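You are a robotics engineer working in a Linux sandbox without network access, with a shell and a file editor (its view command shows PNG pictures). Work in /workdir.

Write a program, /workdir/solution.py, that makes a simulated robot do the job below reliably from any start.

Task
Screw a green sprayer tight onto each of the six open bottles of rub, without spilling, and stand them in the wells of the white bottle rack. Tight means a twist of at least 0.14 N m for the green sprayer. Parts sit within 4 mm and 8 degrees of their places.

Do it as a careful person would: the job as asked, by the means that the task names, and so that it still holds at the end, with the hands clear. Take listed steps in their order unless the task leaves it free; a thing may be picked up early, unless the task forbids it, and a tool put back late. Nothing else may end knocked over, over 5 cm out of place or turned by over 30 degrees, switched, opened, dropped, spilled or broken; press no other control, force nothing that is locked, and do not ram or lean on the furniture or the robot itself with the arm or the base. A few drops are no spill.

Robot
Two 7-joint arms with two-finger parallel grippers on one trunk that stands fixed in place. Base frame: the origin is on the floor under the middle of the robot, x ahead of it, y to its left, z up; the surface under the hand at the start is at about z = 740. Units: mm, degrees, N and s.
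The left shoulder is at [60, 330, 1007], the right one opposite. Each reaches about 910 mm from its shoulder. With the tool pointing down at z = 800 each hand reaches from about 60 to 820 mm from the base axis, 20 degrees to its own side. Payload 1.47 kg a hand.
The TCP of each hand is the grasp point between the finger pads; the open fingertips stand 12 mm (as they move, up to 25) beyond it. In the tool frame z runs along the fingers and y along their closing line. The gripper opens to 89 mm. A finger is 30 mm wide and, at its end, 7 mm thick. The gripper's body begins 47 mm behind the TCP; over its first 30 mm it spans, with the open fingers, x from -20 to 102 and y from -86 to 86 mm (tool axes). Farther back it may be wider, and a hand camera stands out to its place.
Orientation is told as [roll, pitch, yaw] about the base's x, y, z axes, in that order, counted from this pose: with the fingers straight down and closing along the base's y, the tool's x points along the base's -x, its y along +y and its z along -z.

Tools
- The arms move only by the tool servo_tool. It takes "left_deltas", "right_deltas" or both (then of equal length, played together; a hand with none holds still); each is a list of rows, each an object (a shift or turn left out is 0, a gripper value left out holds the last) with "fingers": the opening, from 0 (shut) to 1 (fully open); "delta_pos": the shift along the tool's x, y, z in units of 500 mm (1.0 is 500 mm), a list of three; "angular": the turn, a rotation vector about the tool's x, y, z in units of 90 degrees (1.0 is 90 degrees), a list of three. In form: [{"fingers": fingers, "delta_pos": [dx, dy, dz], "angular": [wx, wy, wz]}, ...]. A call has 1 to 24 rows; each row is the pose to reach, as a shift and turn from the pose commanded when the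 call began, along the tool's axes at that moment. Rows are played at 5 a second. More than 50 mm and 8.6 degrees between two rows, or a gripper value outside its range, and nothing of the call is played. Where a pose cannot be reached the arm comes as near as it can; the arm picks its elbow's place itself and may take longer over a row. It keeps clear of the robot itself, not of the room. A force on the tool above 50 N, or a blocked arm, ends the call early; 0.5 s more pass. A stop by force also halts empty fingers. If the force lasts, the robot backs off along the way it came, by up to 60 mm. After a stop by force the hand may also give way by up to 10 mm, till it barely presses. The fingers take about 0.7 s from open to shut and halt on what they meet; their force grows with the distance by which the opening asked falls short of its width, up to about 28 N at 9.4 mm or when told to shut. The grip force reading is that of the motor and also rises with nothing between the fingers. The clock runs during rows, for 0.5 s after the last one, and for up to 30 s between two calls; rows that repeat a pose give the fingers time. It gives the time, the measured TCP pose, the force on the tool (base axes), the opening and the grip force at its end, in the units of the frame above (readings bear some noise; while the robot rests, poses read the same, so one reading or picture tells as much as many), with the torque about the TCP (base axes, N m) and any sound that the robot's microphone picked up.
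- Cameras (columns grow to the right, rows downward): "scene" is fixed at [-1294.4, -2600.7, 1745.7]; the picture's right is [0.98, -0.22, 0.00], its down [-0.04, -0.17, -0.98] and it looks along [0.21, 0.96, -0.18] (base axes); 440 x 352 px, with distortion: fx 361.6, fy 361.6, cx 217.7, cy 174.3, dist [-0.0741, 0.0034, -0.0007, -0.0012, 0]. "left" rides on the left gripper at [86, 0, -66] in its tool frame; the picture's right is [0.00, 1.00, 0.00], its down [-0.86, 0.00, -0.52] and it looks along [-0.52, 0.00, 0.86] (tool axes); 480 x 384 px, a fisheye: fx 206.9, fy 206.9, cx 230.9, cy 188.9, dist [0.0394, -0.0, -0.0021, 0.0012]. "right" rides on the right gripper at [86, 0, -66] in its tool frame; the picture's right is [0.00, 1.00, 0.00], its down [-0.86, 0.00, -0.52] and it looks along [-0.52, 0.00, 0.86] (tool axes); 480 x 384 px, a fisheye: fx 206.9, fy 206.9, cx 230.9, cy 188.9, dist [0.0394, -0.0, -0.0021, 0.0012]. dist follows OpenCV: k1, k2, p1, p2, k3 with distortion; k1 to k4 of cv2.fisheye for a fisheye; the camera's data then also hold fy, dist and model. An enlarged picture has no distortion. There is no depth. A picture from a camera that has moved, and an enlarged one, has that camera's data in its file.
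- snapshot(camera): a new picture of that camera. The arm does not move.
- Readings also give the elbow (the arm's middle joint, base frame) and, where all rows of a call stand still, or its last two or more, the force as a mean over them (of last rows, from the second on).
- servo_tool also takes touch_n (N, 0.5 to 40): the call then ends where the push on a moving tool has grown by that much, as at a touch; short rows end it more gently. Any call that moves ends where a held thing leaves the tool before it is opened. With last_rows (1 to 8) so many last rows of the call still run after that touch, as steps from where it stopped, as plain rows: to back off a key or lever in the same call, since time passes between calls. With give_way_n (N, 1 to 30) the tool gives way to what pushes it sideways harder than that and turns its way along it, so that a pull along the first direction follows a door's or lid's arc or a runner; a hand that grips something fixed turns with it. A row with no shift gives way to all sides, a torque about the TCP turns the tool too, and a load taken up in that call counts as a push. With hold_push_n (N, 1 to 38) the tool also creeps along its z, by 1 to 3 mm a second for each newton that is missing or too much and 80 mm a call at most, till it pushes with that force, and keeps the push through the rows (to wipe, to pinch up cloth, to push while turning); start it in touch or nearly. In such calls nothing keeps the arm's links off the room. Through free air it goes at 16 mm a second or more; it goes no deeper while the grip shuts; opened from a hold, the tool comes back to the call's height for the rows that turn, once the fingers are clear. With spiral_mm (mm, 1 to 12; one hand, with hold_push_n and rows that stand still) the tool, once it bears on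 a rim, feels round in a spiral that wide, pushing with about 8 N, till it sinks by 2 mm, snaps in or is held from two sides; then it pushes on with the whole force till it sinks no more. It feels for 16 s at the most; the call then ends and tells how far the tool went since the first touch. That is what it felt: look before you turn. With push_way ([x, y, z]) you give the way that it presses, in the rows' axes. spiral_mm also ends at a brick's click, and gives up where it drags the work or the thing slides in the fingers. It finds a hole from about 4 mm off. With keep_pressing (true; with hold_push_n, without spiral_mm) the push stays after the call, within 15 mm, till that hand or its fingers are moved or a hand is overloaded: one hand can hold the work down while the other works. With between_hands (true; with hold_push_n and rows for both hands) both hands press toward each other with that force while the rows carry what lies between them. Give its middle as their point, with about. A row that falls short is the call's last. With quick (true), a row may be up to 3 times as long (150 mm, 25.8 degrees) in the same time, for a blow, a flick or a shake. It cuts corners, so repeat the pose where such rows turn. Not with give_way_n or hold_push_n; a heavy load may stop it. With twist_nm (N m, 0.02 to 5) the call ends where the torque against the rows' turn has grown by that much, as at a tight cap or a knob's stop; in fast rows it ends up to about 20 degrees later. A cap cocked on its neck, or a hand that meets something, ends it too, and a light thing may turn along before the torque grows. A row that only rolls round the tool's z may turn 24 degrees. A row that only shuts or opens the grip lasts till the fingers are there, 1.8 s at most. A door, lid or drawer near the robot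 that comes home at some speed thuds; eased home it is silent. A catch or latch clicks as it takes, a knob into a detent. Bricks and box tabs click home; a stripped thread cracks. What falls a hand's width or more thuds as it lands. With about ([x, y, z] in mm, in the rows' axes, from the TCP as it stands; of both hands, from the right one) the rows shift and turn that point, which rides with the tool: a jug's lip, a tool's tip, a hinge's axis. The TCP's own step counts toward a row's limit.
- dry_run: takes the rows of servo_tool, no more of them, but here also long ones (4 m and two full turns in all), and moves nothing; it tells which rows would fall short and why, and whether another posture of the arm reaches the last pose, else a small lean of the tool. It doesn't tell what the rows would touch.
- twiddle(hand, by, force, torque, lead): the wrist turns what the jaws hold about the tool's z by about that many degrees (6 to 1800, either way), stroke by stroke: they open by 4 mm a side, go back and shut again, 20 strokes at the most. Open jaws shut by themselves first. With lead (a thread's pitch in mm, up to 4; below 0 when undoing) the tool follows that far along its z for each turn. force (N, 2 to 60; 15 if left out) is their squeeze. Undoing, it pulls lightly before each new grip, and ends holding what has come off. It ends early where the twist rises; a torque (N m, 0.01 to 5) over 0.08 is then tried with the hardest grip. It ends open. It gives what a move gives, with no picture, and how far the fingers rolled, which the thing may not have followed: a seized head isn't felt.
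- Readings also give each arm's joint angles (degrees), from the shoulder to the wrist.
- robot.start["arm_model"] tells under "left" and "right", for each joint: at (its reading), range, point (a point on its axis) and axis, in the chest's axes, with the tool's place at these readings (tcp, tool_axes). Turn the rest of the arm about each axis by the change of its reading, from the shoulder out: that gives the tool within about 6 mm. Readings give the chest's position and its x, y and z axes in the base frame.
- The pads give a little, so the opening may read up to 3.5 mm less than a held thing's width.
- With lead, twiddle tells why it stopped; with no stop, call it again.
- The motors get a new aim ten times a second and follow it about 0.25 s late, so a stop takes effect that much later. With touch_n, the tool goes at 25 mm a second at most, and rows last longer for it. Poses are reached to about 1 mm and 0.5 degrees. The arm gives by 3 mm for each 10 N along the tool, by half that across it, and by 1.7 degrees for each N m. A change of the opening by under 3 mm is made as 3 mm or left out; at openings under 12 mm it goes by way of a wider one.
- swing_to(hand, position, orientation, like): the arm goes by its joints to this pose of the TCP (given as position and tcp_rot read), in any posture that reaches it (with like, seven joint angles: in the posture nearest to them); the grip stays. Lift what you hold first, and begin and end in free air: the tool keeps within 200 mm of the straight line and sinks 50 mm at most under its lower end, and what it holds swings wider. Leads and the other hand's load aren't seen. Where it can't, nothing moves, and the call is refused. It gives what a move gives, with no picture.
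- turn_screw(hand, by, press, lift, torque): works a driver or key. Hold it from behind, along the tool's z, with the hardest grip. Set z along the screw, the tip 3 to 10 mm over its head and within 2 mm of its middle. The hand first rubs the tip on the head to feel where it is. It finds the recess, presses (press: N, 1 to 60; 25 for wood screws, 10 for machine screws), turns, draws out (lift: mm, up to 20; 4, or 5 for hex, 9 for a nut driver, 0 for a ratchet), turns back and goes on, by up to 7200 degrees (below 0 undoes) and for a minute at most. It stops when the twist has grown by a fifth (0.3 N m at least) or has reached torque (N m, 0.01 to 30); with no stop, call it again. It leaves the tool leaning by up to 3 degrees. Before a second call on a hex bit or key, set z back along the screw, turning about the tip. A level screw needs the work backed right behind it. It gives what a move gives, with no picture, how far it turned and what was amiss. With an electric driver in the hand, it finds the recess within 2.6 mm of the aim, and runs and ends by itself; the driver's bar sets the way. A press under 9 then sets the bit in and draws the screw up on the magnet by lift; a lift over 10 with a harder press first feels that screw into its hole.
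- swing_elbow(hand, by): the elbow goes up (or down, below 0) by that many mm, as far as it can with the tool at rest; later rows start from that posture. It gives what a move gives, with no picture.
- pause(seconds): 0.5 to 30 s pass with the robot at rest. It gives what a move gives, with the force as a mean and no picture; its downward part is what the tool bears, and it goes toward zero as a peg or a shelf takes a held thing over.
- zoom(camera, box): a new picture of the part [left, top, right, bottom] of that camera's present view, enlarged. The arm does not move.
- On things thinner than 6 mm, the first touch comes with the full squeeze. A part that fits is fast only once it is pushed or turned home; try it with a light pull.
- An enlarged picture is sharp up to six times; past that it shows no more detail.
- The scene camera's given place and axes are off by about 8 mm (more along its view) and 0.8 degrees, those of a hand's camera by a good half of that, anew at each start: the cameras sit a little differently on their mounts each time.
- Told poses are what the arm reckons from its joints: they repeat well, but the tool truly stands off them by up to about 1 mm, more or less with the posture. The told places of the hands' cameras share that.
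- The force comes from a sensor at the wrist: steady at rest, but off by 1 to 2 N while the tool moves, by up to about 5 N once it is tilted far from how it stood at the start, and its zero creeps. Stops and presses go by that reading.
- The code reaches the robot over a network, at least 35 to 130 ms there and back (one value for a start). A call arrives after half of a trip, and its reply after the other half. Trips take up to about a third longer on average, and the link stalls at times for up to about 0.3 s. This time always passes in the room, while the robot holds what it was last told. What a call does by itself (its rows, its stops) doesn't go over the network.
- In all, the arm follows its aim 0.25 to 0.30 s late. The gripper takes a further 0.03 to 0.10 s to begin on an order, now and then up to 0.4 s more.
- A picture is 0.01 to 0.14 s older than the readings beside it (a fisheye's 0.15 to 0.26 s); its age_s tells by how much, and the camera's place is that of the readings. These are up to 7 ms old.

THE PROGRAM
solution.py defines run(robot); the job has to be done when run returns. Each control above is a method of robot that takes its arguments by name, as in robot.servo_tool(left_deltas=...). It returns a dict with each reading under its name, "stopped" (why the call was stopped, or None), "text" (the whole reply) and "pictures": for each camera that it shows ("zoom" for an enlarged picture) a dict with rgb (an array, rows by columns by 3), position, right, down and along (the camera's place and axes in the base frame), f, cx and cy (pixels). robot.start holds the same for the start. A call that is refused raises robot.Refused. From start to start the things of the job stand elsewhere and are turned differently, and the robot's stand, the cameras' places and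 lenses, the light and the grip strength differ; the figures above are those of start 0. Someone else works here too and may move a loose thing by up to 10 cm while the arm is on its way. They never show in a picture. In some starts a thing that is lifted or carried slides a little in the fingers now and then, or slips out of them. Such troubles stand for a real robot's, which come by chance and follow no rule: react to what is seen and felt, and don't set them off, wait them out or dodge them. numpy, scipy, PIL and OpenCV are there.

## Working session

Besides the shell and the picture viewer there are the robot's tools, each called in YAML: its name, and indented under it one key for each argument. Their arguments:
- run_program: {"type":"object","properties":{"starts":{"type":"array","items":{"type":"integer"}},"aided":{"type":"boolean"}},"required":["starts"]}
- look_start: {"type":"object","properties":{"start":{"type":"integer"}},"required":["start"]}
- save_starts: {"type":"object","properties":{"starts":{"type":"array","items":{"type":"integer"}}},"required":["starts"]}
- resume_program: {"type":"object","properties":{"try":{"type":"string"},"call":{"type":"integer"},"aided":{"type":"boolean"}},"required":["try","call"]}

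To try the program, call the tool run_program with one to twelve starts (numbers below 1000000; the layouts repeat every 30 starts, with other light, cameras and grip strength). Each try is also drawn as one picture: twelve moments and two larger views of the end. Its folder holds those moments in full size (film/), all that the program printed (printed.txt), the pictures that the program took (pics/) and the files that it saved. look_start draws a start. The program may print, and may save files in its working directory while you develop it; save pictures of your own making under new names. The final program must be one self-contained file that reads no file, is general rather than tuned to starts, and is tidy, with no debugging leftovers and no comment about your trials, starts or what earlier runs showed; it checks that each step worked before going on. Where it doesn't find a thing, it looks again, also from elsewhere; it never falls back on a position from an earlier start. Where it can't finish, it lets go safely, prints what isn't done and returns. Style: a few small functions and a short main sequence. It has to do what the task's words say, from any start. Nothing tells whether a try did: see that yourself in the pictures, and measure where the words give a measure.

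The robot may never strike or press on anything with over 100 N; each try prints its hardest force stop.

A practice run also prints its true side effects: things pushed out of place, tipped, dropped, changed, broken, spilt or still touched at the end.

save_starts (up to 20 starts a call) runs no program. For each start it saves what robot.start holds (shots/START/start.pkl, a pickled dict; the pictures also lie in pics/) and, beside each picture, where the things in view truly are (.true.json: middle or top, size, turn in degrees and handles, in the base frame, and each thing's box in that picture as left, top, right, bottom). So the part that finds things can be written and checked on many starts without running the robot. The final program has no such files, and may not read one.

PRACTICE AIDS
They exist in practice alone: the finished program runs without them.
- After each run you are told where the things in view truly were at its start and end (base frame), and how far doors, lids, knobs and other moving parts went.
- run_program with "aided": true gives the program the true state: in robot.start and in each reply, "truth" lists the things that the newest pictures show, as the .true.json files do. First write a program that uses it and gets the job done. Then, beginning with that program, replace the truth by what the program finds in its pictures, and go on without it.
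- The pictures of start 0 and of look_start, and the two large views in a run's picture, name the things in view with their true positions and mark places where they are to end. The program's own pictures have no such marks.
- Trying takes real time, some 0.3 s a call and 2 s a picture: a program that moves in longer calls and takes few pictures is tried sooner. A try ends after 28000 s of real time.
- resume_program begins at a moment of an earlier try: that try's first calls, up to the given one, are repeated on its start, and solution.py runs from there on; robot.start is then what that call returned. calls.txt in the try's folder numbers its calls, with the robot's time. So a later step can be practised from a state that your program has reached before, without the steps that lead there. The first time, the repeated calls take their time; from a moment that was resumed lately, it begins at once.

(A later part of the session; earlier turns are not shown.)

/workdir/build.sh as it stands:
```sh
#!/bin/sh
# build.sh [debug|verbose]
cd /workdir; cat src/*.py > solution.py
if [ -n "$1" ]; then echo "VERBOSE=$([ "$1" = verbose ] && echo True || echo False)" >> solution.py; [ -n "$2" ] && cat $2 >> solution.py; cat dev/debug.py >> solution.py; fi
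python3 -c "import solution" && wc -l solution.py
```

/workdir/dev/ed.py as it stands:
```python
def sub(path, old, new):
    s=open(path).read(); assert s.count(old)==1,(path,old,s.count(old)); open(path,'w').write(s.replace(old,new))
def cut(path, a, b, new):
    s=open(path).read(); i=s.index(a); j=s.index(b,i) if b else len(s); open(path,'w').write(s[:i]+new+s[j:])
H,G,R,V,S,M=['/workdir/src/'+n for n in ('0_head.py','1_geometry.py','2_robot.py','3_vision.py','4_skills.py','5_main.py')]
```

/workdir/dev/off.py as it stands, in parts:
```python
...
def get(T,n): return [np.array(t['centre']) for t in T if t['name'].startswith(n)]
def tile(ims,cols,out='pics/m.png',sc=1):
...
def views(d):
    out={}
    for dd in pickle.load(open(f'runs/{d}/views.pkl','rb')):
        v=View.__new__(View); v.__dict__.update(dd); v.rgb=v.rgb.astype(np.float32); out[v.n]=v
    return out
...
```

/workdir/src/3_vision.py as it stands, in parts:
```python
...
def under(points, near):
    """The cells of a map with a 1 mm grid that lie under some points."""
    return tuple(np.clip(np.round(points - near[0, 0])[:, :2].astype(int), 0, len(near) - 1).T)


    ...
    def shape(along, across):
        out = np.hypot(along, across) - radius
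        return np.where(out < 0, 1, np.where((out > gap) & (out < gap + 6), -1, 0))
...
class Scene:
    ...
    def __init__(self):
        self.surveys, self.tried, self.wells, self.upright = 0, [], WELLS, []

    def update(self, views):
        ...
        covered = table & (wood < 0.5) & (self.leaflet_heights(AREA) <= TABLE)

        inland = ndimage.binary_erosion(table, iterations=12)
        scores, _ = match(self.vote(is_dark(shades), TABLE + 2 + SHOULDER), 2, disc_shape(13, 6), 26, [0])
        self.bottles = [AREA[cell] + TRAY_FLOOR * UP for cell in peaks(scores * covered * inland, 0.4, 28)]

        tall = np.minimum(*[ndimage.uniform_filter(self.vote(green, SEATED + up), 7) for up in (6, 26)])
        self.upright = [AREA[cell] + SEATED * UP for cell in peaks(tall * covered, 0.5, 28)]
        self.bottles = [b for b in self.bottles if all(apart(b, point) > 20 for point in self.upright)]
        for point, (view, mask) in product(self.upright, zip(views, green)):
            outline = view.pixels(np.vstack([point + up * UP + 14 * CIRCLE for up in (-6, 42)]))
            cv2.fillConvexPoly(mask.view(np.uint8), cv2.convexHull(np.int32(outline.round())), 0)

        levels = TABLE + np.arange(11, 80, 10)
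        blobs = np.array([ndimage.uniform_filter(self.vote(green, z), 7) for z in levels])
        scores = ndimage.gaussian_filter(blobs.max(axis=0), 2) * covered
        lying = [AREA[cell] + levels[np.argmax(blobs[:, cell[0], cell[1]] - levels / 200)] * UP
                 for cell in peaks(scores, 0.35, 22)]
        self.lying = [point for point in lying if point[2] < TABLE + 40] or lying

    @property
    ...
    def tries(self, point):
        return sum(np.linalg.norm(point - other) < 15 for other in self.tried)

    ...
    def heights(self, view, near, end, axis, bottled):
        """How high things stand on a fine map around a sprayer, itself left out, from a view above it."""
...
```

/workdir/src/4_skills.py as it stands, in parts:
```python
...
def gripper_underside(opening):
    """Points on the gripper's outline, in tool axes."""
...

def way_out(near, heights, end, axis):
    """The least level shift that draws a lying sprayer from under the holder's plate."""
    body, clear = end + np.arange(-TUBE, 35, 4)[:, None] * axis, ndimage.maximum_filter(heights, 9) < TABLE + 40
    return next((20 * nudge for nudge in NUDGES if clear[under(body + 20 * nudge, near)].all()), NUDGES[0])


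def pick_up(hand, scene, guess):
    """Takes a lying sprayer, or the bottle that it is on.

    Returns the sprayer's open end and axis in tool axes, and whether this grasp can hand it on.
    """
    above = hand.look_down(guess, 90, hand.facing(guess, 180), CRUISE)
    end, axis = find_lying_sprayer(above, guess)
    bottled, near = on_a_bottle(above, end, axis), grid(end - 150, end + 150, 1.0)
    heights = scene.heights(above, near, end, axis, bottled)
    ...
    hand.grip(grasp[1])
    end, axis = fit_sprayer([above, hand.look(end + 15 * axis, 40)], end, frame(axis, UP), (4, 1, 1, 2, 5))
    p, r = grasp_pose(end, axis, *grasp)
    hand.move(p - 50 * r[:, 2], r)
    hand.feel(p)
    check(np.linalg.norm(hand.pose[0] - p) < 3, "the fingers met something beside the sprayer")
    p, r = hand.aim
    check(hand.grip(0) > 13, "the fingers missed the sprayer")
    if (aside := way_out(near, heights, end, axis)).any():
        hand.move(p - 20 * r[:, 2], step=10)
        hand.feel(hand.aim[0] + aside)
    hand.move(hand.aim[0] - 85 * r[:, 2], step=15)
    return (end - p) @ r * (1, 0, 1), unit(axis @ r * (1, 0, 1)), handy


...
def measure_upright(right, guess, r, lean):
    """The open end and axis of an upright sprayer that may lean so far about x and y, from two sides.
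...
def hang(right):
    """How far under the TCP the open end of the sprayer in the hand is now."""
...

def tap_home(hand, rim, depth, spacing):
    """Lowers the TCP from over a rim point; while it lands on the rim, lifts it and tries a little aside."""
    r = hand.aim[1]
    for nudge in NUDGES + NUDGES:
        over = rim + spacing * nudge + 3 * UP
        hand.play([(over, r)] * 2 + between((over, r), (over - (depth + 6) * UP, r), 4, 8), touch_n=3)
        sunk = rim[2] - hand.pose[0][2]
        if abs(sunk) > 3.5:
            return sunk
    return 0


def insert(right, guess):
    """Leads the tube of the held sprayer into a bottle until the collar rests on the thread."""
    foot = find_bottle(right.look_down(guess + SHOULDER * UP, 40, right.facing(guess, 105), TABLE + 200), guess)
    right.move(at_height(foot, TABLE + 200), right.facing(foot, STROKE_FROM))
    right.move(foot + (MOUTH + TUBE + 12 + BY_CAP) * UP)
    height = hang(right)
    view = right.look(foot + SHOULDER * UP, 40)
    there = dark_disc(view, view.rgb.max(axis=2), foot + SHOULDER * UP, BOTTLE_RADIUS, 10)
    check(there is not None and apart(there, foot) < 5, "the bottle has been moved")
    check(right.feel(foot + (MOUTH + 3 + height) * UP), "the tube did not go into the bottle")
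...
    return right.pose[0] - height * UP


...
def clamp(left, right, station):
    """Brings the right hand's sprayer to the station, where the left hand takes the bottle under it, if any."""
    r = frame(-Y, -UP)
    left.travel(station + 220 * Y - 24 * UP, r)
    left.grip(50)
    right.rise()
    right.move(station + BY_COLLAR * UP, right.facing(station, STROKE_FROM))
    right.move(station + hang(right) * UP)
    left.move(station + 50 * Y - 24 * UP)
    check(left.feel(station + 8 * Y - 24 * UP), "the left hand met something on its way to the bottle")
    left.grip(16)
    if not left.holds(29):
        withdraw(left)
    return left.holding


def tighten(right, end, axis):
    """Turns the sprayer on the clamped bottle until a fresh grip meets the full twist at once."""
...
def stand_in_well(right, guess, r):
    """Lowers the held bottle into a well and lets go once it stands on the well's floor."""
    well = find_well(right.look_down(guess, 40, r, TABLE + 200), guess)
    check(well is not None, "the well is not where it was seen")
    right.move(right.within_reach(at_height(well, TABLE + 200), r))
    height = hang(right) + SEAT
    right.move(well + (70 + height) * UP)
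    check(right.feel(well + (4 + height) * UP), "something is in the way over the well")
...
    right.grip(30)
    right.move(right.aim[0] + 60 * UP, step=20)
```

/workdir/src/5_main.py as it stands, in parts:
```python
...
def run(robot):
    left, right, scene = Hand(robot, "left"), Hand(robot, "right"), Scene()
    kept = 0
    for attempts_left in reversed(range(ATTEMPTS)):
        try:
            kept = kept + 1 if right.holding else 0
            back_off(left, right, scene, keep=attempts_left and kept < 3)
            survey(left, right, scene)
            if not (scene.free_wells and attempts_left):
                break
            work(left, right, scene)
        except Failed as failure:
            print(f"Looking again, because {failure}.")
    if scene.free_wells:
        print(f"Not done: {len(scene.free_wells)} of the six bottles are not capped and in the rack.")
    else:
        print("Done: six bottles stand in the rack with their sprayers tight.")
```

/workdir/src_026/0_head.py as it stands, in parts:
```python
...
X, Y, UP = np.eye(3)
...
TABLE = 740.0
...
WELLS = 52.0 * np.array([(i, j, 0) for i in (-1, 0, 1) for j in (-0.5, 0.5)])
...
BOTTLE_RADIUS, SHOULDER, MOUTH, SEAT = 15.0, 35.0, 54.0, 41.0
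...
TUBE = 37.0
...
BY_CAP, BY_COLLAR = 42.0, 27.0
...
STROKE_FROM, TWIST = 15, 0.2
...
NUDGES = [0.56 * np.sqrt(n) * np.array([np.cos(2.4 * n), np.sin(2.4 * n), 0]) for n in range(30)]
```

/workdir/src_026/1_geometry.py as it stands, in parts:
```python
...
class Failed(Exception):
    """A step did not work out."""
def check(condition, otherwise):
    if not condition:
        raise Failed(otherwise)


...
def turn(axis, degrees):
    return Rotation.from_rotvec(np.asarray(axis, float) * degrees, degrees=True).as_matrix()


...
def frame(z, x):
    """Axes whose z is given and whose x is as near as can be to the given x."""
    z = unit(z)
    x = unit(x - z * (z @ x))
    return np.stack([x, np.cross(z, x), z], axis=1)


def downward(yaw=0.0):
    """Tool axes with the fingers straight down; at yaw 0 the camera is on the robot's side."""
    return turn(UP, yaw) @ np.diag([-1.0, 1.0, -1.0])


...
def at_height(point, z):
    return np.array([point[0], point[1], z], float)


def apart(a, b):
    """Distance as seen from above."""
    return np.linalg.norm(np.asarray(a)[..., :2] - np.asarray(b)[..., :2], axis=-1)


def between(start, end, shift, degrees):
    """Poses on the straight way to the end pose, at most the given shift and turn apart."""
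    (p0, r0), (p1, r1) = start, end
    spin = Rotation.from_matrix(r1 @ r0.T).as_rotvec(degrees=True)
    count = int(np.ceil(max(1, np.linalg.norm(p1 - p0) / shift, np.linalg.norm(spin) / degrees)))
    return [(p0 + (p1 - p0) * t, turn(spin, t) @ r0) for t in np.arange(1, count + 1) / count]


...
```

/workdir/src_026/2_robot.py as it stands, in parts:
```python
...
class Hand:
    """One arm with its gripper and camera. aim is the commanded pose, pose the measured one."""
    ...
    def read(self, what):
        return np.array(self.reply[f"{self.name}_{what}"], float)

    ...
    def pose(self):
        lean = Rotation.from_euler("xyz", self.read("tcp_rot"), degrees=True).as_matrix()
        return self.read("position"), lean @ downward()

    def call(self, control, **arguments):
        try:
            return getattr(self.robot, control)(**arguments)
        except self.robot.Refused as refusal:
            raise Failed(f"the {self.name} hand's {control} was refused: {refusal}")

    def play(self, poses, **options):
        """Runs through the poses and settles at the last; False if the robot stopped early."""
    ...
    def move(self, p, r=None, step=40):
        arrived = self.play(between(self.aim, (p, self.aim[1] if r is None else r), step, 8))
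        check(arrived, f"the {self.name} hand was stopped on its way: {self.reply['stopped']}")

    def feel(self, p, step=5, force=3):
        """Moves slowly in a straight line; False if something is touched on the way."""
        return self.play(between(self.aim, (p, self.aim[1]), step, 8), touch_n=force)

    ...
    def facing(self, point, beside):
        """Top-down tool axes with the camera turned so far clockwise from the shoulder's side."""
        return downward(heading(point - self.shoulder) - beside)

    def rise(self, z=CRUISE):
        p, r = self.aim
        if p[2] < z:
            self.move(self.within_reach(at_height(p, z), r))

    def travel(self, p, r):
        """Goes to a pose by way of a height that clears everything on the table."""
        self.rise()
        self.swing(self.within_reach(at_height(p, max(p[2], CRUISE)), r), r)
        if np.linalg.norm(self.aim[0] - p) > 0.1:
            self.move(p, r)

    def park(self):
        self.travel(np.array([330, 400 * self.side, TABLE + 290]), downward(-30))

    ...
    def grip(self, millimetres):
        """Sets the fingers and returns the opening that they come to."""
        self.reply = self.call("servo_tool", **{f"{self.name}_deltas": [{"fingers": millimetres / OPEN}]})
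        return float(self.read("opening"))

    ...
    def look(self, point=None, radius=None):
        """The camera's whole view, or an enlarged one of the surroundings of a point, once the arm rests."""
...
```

View /workdir/runs/027_start80/film.png

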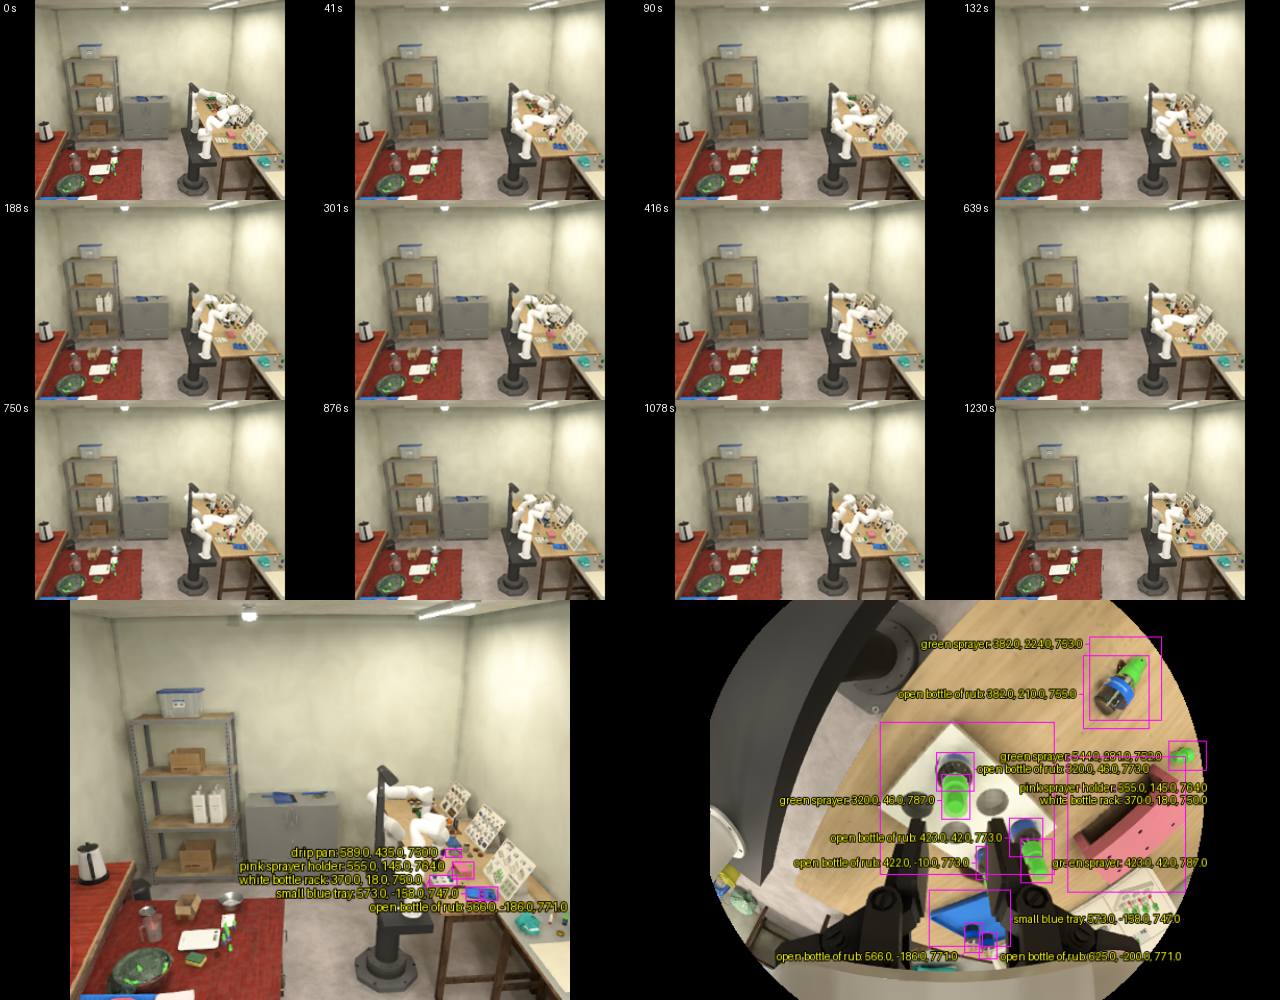

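```bash
cd /workdir; cat > dev/x6.py <<'E'

exec(open('/workdir/dev/mount3.py').read()) if False else None
ML=[-0.3499, 2.3242, 4.4128, 0.2679, 0.4986, 0.6161]
MR=[1.3705, -1.0895, 4.9517, 0.0231, -0.151, -0.0843]
def run(robot):
    R=Hand(robot,'right'); L=Hand(robot,'left'); L.mount[:]=ML; R.mount[:]=MR
    print(R.pose[0],L.pose[0],R.read('opening'),L.read('opening'),L.read('joint angles'))
    st=L.pose[0]+(0,-8,24)
    R.grip(40); R.move(R.aim[0]+50*UP)
    end,axis=measure_upright(R,st,downward(),(2,.5)); tighten(R,end,axis)
    R.move(R.aim[0]+50*UP); R.park()
    p,r=L.aim; s=-np.sign(L.read('joint angles')[6])
    for a in (90,120,170):
        L.move(p,r@turn(UP,s*a)); o=L.call('pause',seconds=8); print(a,[l for l in o['text'].split('\n') if 'heard' in l])
        L.look(p-20*Y,60)
    L.move(p,r)
    R.travel(at_height(st,900)+(0,-90,0),downward()); R.look()
E
./build.sh debug dev/x6.py
```

```text
1077 solution.py
```

resume_program:
  try: "021_start3"
  call: 166
  aided: true

```text
start 3: the program ran to its end; ended at 386 s after 44 calls; force stops 0; side effects: cap bottle is still touched; picture: runs/028_start3/film.png
truly, at the start (base frame, mm): white bottle rack middle [530.0, 43.0, 750.0], turned -89.0 degrees; open bottle of rub middle [441.0, -167.0, 771.0], turned -46.0 degrees; open bottle of rub middle [501.0, -170.0, 771.0], turned 1.0 degrees; open bottle of rub middle [561.0, -173.0, 771.0], turned 48.0 degrees; open bottle of rub middle [444.0, -109.0, 771.0], turned 95.0 degrees; open bottle of rub middle [504.0, -112.0, 771.0], turned 142.0 degrees; open bottle of rub middle [564.0, -115.0, 771.0], turned -171.0 degrees; green sprayer middle [472.0, 274.0, 752.0], turned 102.0 degrees; green sprayer middle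 [423.0, 139.0, 752.0], turned 163.0 degrees; green sprayer middle [434.0, 2.0, 752.0], turned 51.0 degrees; green sprayer middle [663.0, 329.0, 752.0], turned 74.0 degrees; green sprayer middle [564.0, 362.0, 752.0], turned -139.0 degrees; green sprayer middle [646.0, 48.0, 752.0], turned 31.0 degrees; pink sprayer holder middle [555.0, 245.0, 764.0], turned -90.0 degrees; small blue tray middle [502.0, -141.0, 747.0], turned -93.0 degrees; capping leaflet middle [784.0, 24.0, 873.0], turned -82.0 degrees
truly, at the end (base frame, mm): white bottle rack middle [530.0, 43.0, 750.0], turned -89.0 degrees; open bottle of rub middle [441.0, -167.0, 771.0], turned -46.0 degrees; open bottle of rub middle [396.0, 76.0, 958.0], turned -60.0 degrees; open bottle of rub middle [561.0, -173.0, 771.0], turned 48.0 degrees; open bottle of rub middle [444.0, -109.0, 771.0], turned 95.0 degrees; open bottle of rub middle [504.0, -112.0, 771.0], turned 142.0 degrees; open bottle of rub middle [564.0, -115.0, 771.0], turned -171.0 degrees; green sprayer middle [472.0, 274.0, 752.0], turned 102.0 degrees; green sprayer middle [391.0, 76.0, 971.0], turned -68.0 degrees; green sprayer middle [434.0, 2.0, 752.0], turned 51.0 degrees; green sprayer middle [663.0, 329.0, 752.0], turned 74.0 degrees; green sprayer middle [646.0, 48.0, 752.0], turned 31.0 degrees; small blue tray middle [503.0, -141.0, 747.0], turned -93.0 degrees; pink sprayer holder middle [555.0, 245.0, 764.0], turned -90.0 degrees; capping leaflet middle [784.0, 24.0, 873.0], turned -82.0 degrees
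[ 399.1   76.4 1001.6] [400.2  84.4 950.8] 30.1 29.1 [ 28.3   7.5 -28.9 147.1  91.2  93.4  26.3]
90 []
120 []
170 []
real 358 s
```

```bash
cd /workdir; cat runs/028_start3/log.txt | cut -c1-200; cat > /tmp/t.py <<'E'
exec(open('dev/off.py').read())
V=views('028_start3'); ims=[v.rgb for k,v in V.items()][-4:]
for k,v in list(V.items())[-4:]: print(k,[(t['name'][:8],t['centre'],t.get('tilt')) for t in v.truth if t['centre'][2]>900])
V=views('027_start80'); ims+=[V[413].rgb,V[418].rgb]
V=views('027_start65'); ims+=[v.rgb for k,v in V.items() if 220<k<232]
tile(ims,4,sc=.8)
E
python3 /tmp/t.py
```

```text
  c13-13 t315 r275 fit_sprayer -> ([399.4  76.6 974.3],[0.002, 0.001, 1.0]) | true [400.0, 75.0, 973.0] tilt 0
  c13-17 t321 r283 take_upright -> None
      c18 right servo_tool TWIST  [399.3, 76.9, 1001.2] F [0.4, -1.0, 0.3] M [0.06, -0.01, 0.07] op 20.0 g 28.3 rot [-0.2, 0.1, 14.5]
      c22 right servo_tool TWIST  [398.9, 76.6, 1001.1] F [-0.2, -0.1, 0.4] M [0.05, 0.0, 0.02] op 20.0 g 28.1 rot [-0.2, 0.1, 33.9]
  c13-24 t333 r300 tighten -> None
31 [('open bot', [406.0, 77.0, 951.0], 90), ('green sp', [421.0, 76.0, 951.0], 90)]
35 [('open bot', [406.0, 76.0, 947.0], 120), ('green sp', [418.0, 76.0, 940.0], 120)]
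39 [('open bot', [403.0, 76.0, 944.0], 149), ('green sp', [410.0, 76.0, 932.0], 149)]
44 [('open bot', [396.0, 76.0, 958.0], 21), ('green sp', [391.0, 76.0, 971.0], 21)]
```

View /workdir/pics/m.png

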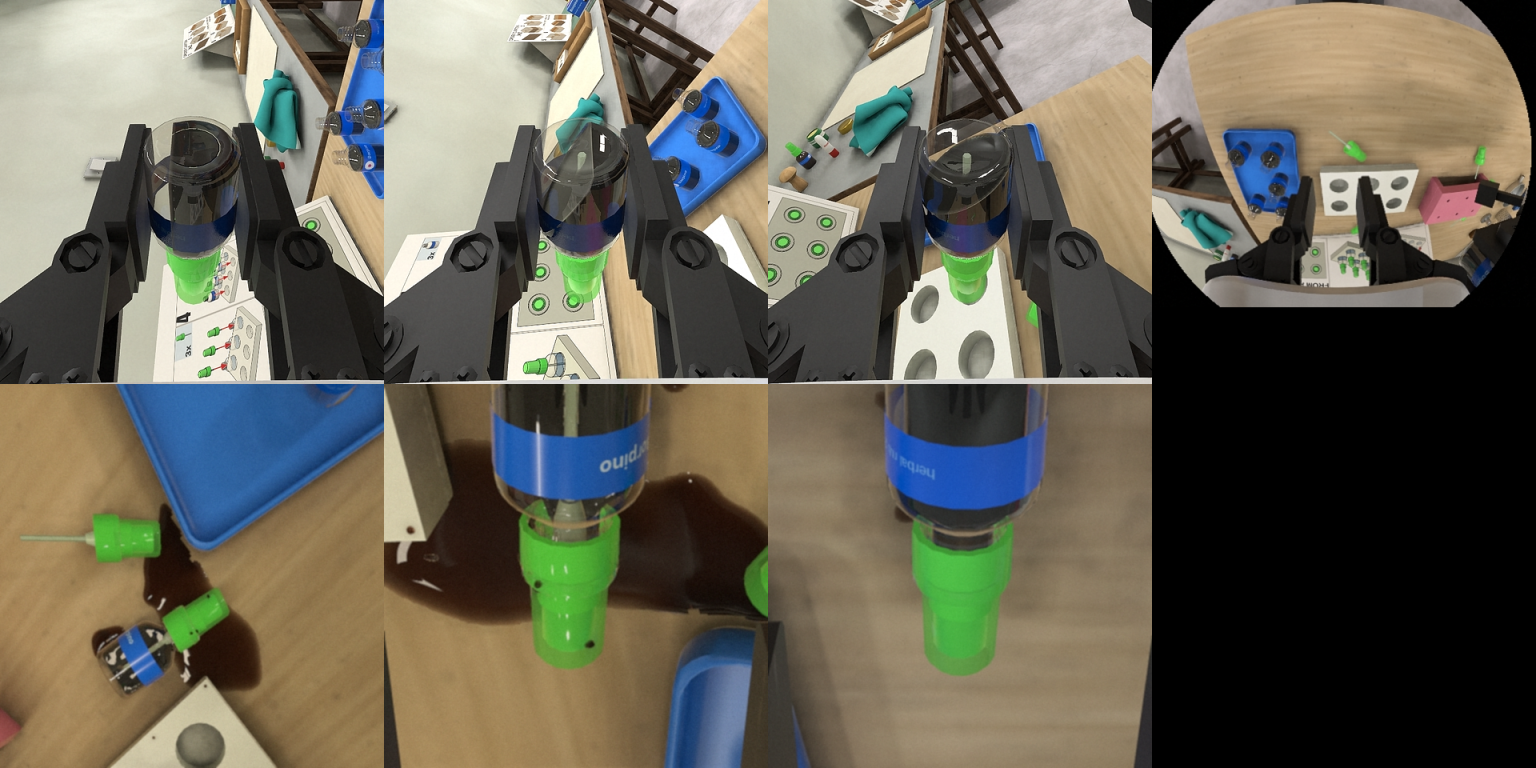

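```bash
cd /workdir; grep -v dark_disc runs/027_start84/log.txt | grep -B68 'tap_home -> 0' | grep -v TOUCH | tail -5 | cut -c1-200;  grep -v dark_disc runs/027_start84/log.txt | grep -B62 -A4 'tap_home -> 0' | sed -n '1,8p;58,68p' | cut -c1-200; grep -E 'pick_up|best_gr|survey' runs/027_start84/log.txt | cut -c1-150 | head -30; cat > /tmp/t.py <<'E'
exec(open('dev/off.py').read())
for s in (60,63,65,66,68,70,71,72,74,75,80,84):
    V=views('027_start%d'%s); last={}; o=[]
    for k,v in V.items():
        for t in v.truth:
            if t['name'] in ('green sprayer','open bottle of rub'): continue
            c=np.array(t['centre']); n=t['name']
            if n in last and np.linalg.norm(last[n]-c)>2.5: o.append('%s c%d %s->%s'%(n,k,last[n],c)); last[n]=c
            last.setdefault(n,c)
    if o: print(s,o)
E
python3 /tmp/t.py; grep -E '!!' runs/027_start71/log.txt | tail -24 | head -8 | cut -c1-200; grep survey runs/027_start71/log.txt | tail -3 | cut -c1-260
```

```text
  c7-35 t56 r66 survey -> Scene(rack [518.  62.] b[[388, -60], [392, -118], [512, -114], [448, -58], [506, -56], [452, -116]] lying [[354, 126, 751], 
  c89-89 t149 r145 best_grasp -> ((-2,30,0,0,1),4)
  c86-98 t165 r157 pick_up(left,[404. 188. 751.]) -> ([-2.  -0.  16.8],[-0.992, 0.0, 0.127],True)
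  c175-203 t333 r447 survey -> Scene(rack [518.  64.] b[[510, -112], [508, -54], [450, -116], [448, -58], [390, -120]] lying [[420, 286, 751], [354, 1
  c274-274 t451 r706 best_grasp -> ((-2,30,0,-6,1),3)
  !! c271-287 t472 pick_up(left,[420. 286. 751.]) failed: injected pick
  c293-321 t528 r811 survey -> Scene(rack [518.  64.] b[[510, -112], [508, -54], [450, -116], [448, -58], [390, -120]] lying [[354, 126, 751], [586, 3
  c324-324 t536 r820 best_grasp -> ((-2,30,0,0,1),4)
  c321-333 t552 r842 pick_up(left,[354. 126. 751.]) -> ([-2.  -0.  16.2],[-0.991, -0.0, 0.13],True)
  c453-480 t787 r1903 survey -> Scene(rack [518.  64.] b[[510, -112], [508, -54], [450, -116], [388, -120]] lying [[586, 328, 751], [426, 198, 751], [
  c532-532 t875 r2227 best_grasp -> ((-2,30,0,0,1),4)
  c529-541 t889 r2244 pick_up(left,[586. 328. 751.]) -> ([-2.   0.  15.8],[-0.99, 0.0, 0.138],True)
  c664-692 t1126 r2975 survey -> Scene(rack [518.  64.] b[[510, -112], [450, -116], [390, -118]] lying [[500, 416, 751], [426, 198, 751], [448, 430, 7
84 ['pink sprayer holder c297 [505. 295. 764.]->[493. 287. 764.]']
  !! c171-175 t272 hang(right) failed: injected station
  !! c165-175 t272 clamp(left,right,[400.  78. 975.]) failed: injected station
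  !! c407-419 t656 clamp(left,right,[400.  78. 975.]) failed: injected clamped
  !! c557-563 t898 present(left,[400. 100. 975.],[-2.   0.  15.7],[-0.992, -0.0, 0.128]) failed: injected present
  !! c608-608 t970 fit_sprayer((v605,v608),[468. 190. 785.],M,(5,5,5,3,3)) failed: the sprayer's outline doesn't fit
  !! c652-652 t1042 fit_sprayer((v649,v652),[468. 190. 785.],M,(5,5,5,3,3)) failed: the sprayer's outline doesn't fit
  !! c696-696 t1114 fit_sprayer((v693,v696),[468. 190. 785.],M,(5,5,5,3,3)) failed: the sprayer's outline doesn't fit
  !! c740-740 t1185 fit_sprayer((v737,v740),[470. 190. 785.],M,(5,5,5,3,3)) failed: the sprayer's outline doesn't fit
  c922-950 t1537 r2376 survey -> Scene(rack [490. -12.] b[[360, -228], [480, -224], [478, -166], [420, -226]] lying [[360, -42, 751], [548, 162, 751], [610, 274, 751]] up [[524, 36], [472, 42], [470, 190]])
  c966-994 t1608 r2482 survey -> Scene(rack [490. -12.] b[[480, -224], [478, -166], [360, -228], [420, -226]] lying [[360, -42, 751], [610, 274, 751], [548, 162, 751]] up [[524, 36], [472, 42], [470, 190]])
  c1010-1038 t1676 r2595 survey -> Scene(rack [490. -12.] b[[360, -230], [480, -224], [478, -166], [420, -226]] lying [[360, -42, 751], [604, 270, 751], [548, 162, 751]] up [[524, 34], [472, 42], [470, 190]])
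```

```bash
cd /workdir; grep -v dark_disc runs/027_start84/log.txt | grep -B7 -A1 '!! c.*stand_in_well.*did not go' | cut -c1-210; echo; grep -v dark_disc runs/027_start84/log.txt | grep -B4 -A9 'c274-274.*best' | cut -c1-200; cat > /tmp/t.py <<'E'
exec(open('dev/off.py').read())
V=views('027_start84'); ims=[v.rgb for k,v in V.items() if 272<k<283]
V=views('027_start71'); ims+=[V[605].rgb,V[608].rgb]
tile(ims,4,sc=.8)
E
python3 /tmp/t.py
```

```text
      c426 right servo_tool TWIST  [400.5, 10.4, 1001.0] F [0.2, 0.4, 0.0] M [0.01, 0.01, -0.05] op 20.3 g 28.2 rot [-0.1, 0.1, 28.9]
  c417-428 t701 r1505 tighten -> None
  c429-433 t710 r1554 take_upright -> None
  c445-445 t725 r1631 fit_sprayer -> ([523.4  91.4 910.7],[0.009, 0.005, 1.0]) | true [522.0, 92.0, 911.0] tilt 0
  c443-445 t725 r1631 hang -> 29.44
      c448 right servo_tool TOUCH  [522.6, 90.7, 827.1] F [0.1, 0.2, -0.1] M [-0.03, -0.01, -0.01] op 20.3 g 27.9 rot [-0.1, -0.1, -62.6]
  c447-448 t732 r1663 tap_home -> 4.34
  !! c438-448 t732 stand_in_well(right,[522.1  89.7 761. ],M) failed: the bottle did not go into its well
  c448-453 t740 r1702 back_off -> None

  c264-266 t438 r690 tap_home -> 13.54
  c255-268 t440 r693 stand_in_well(right,[573.4  81.5 761. ],M) -> None
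  c274-274 t451 r706 fit_sprayer -> ([432.2 283.2 752.8],[-0.975, 0.181, -0.13]) | true [433.0, 283.0, 752.0] tilt 97
  c274-274 t451 r706 on_a_bottle -> False
  c274-274 t451 r706 best_grasp -> ((-2,30,0,-6,1),3)
  c279-279 t459 r715 fit_sprayer -> ([432.2 283.2 751.7],[-0.973, 0.183, -0.137]) | true [433.0, 283.0, 752.0] tilt 97
  ## FAULT pick at [410.4 266.2 874.3]
  !! c271-287 t472 pick_up(left,[420. 286. 751.]) failed: injected pick
  c287-293 t481 r743 back_off -> None
  c293-321 t528 r811 survey -> Scene(rack [518.  64.] b[[510, -112], [508, -54], [450, -116], [448, -58], [390, -120]] lying [[354, 126, 751], [586, 326, 751], [428, 198, 751], [498, 418, 751], [448, 
  c324-324 t536 r820 fit_sprayer -> ([346.3 132.4 752.9],[0.764, -0.633, -0.127]) | true [344.0, 134.0, 752.0] tilt 97
  c324-324 t536 r820 on_a_bottle -> False
  c324-324 t536 r820 best_grasp -> ((-2,30,0,0,1),4)
  c329-329 t545 r832 fit_sprayer -> ([346.4 132.4 751.3],[0.762, -0.634, -0.13]) | true [344.0, 134.0, 752.0] tilt 97
```

View /workdir/pics/m.png

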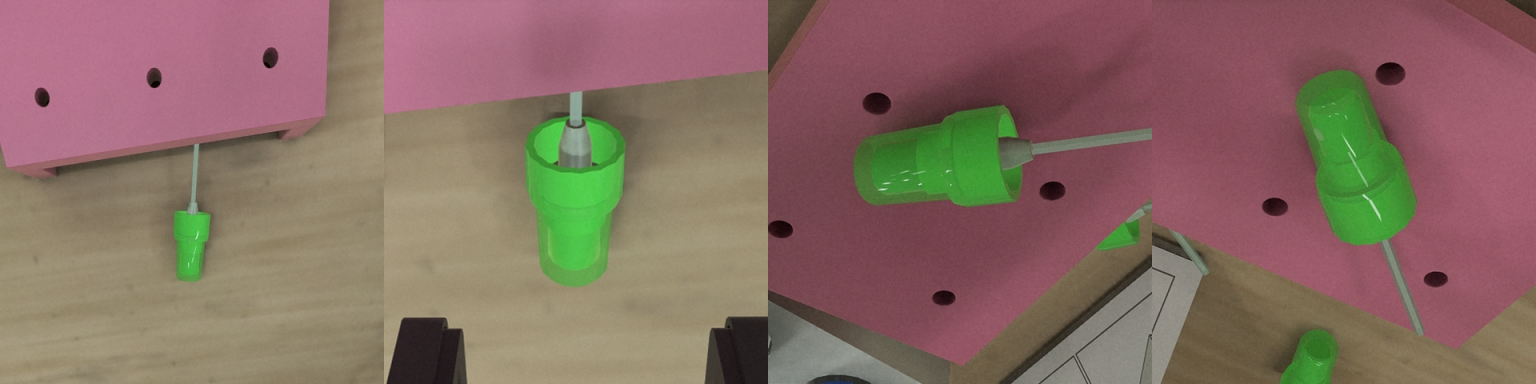

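```bash
cd /workdir; python3 - <<'E'
exec(open('dev/ed.py').read())
sub(V,"    return tuple(np.clip(np.round(points - near[0, 0])[:, :2].astype(int), 0, len(near) - 1).T)",
      "    return tuple(np.clip(np.round(points - near[0, 0])[:, :2].astype(int), 0, min(near.shape[:2]) - 1).T)")
cut(S,"def way_out(","def pick_up(",'''def way_out(near, heights, end, axis, gripper):
    """The least level shift that draws a lying sprayer from under the holder's plate, with the gripper clear."""
    body, swollen = end + np.arange(-TUBE, 35, 4)[:, None] * axis, ndimage.maximum_filter(heights, 9)
    shifts = [shift for shift in 20 * np.array(NUDGES) if np.all(swollen[under(body + shift, near)] < end[2] + 25)]
    clear = [shift for shift in shifts if np.all(heights[under(gripper + shift, near)] < gripper[:, 2])]
    return (clear + shifts + NUDGES)[0]


''')
sub(S,'''    if (aside := way_out(near, heights, end, axis)).any():
        hand.move(p - 20 * r[:, 2], step=10)
        hand.feel(hand.aim[0] + aside)
''','''    if (aside := way_out(near, heights, end, axis, p + gripper_underside(20) @ r.T)).any():
        hand.move(p + 3 * UP)
        hand.feel(hand.aim[0] + aside)
''')
cut(S,"def tap_home(","def insert(",'''def tap_home(hand, rim, depth, spacing):
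    """Lowers the TCP till the held part rests deeper than depth under a rim point.

    Where it lands sooner, it is lifted and tried a little aside.
    """
    r = hand.aim[1]
    for nudge in NUDGES + NUDGES:
        over = rim + spacing * nudge + 3 * UP
        free = hand.play([(over, r)] * 2 + between((over, r), (over - (depth + 15) * UP, r), 4, 8), touch_n=3)
        sunk = rim[2] - hand.pose[0][2]
        check(hand.holding and not free and sunk > -3.5, "the held part does not land where it should")
        if sunk > depth:
            return
    raise Failed("the held part does not get past the rim")


''')
sub(S,'''    sunk = tap_home(right, foot + (MOUTH - 0.7 + height) * UP, 10, 0.75)
    check(3.5 < sunk < 12, "the sprayer did not come to rest on the thread")
''','''    tap_home(right, foot + (MOUTH - 0.7 + height) * UP, 3.5, 0.75)
''')
sub(S,'''    check(tap_home(right, well + height * UP, 20, 1.2) > 9, "the bottle did not go into its well")
''','''    tap_home(right, well + height * UP, 10, 1.2)
''')
sub(S,'''    r = frame(-Y, -UP)
    left.travel(station + 220 * Y - 24 * UP, r)
    left.grip(50)
    right.rise()
    right.move(station + BY_COLLAR * UP, right.facing(station, STROKE_FROM))
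    right.move(station + hang(right) * UP)
''','''    right.rise()
    right.move(station + BY_COLLAR * UP, right.facing(station, STROKE_FROM))
    left.travel(station + 220 * Y - 24 * UP, frame(-Y, -UP))
    left.grip(50)
    right.move(station + hang(right) * UP)
''')
sub(V,'''        self.lying = [point for point in lying if point[2] < TABLE + 40] or lying
''','''        lying.sort(key=lambda point: any(apart(point, other) < 15 for other in self.seen))
        self.lying, self.seen = [point for point in lying if point[2] < TABLE + 45] or lying, self.seen + lying
''')
sub(V,"        self.surveys, self.tried, self.wells, self.upright = 0, [], WELLS, []","        self.surveys, self.tried, self.seen, self.wells, self.upright = 0, [], [], WELLS, []")
sub(V,'''        self.bottles = [b for b in self.bottles if''','''        self.upright = [point for point in self.upright if self.tries(point) < 2]
        self.bottles = [b for b in self.bottles if''')
sub(M,"        except Failed as failure:","        except (Failed, ValueError) as failure:")
E
grep -n "def tries" -A3 src/3_vision.py
```

```text
271:    def tries(self, point):
272-        return sum(np.linalg.norm(point - other) < 15 for other in self.tried)
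273-
274-    def choose(self, points, what):
```

```bash
cd /workdir; cat build.sh; wc -l src/*.py; cat src/5_main.py
```

```text
#!/bin/sh
# build.sh [debug|verbose]
cd /workdir; cat src/*.py > solution.py
if [ -n "$1" ]; then echo "VERBOSE=$([ "$1" = verbose ] && echo True || echo False)" >> solution.py; [ -n "$2" ] && cat $2 >> solution.py; cat dev/debug.py >> solution.py; fi
python3 -c "import solution" && wc -l solution.py
   46 src/0_head.py
   98 src/1_geometry.py
  166 src/2_robot.py
  318 src/3_vision.py
  288 src/4_skills.py
   95 src/5_main.py
 1011 total
# ---------------------------------------------------------------- the job


def fetch(left, right, scene, station):
    """Gets a lying sprayer into the right hand, upright. False if it could only be laid somewhere handier."""
    guess = scene.choose(scene.lying, "loose sprayer")
    hands = [hand for hand in (left, right) if apart(guess, hand.shoulder) < 760]
    check(hands, "a sprayer lies out of reach")
    hand = hands[(scene.tries(guess) - 1) % len(hands)]
    end, axis, handy = pick_up(hand, scene, guess)
    if not handy:
        r = hand.aim[1]
        put_down(hand, scene, turn(UP, 90 - heading(r @ axis)) @ r)
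        return False
    present(left, station, end, axis)
    right.travel(station + 100 * UP, downward(-90))
    end, axis = measure_upright(right, station, downward(), (6, 0.5))
    take_upright(right, end, axis, BY_COLLAR if left.holds(29) else BY_CAP, downward())
    withdraw(left)
    return True


def screw_on(right, scene, station):
    """Screws the held sprayer onto the nearest open bottle, so that nothing is carried over the others."""
    bottle = scene.choose(sorted(scene.bottles, key=lambda b: apart(b, station)), "open bottle")
    run_down(right, insert(right, bottle))


def tighten_and_rack(left, right, scene, station):
    """Tightens the sprayer on the clamped bottle and stands the bottle in the farthest free well."""
    end, axis = measure_upright(right, station, downward(), (2, 0.5))
    tighten(right, end, axis)
    well = scene.choose(sorted(scene.free_wells, key=lambda w: -apart(w, right.shoulder)), "free well")
    r = well_axes(right, well)
    right.move(right.aim[0], right.facing(station, 105))
    take_upright(right, end, axis, BY_COLLAR, r)
    withdraw(left)
    left.park()
    stand_in_well(right, well, r)
    scene.upright.append(well)
    right.park()


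def work(left, right, scene):
    """Carries the job on from whatever the right hand holds, for as long as the scene stays true."""
    for hand in (left, right):
        if not hand.calibrated:
            calibrate(hand, scene)
    while scene.free_wells:
        station = at_height(scene.free_spot((400, -20), (500, 120)), CRUISE)
        if scene.loose and not right.holding:
            take_standing(right, scene)
        elif not right.holding:
            if not fetch(left, right, scene, station):
                return
            if right.holds(16):
                screw_on(right, scene, station)
        while not clamp(left, right, station):
            screw_on(right, scene, station)
        tighten_and_rack(left, right, scene, station)


def back_off(left, right, scene, keep):
    """Parts the hands and parks them. What they hold is put down, unless the right one may keep it."""
    if left.holding or not right.holding:
        right.let_go()
    if not left.holding and left.aim[0][2] < CRUISE:
        left.let_go()
        left.move(left.aim[0] - 50 * left.aim[1][:, 2], step=20)
    if right.aim[0][2] < CRUISE + 50:
        right.move(right.aim[0] + 50 * UP, step=20)
    for hand in (right, left):
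        hand.park()
    for hand in (left,) if keep else (left, right):
        if hand.holding:
            put_down(hand, scene, downward())


def run(robot):
    left, right, scene = Hand(robot, "left"), Hand(robot, "right"), Scene()
    kept = 0
    for attempts_left in reversed(range(ATTEMPTS)):
        try:
            kept = kept + 1 if right.holding else 0
            back_off(left, right, scene, keep=attempts_left and kept < 3)
            survey(left, right, scene)
            if not (scene.free_wells and attempts_left):
                break
            work(left, right, scene)
        except (Failed, ValueError) as failure:
            print(f"Looking again, because {failure}.")
    if scene.free_wells:
        print(f"Not done: {len(scene.free_wells)} of the six bottles are not capped and in the rack.")
    else:
        print("Done: six bottles stand in the rack with their sprayers tight.")
```

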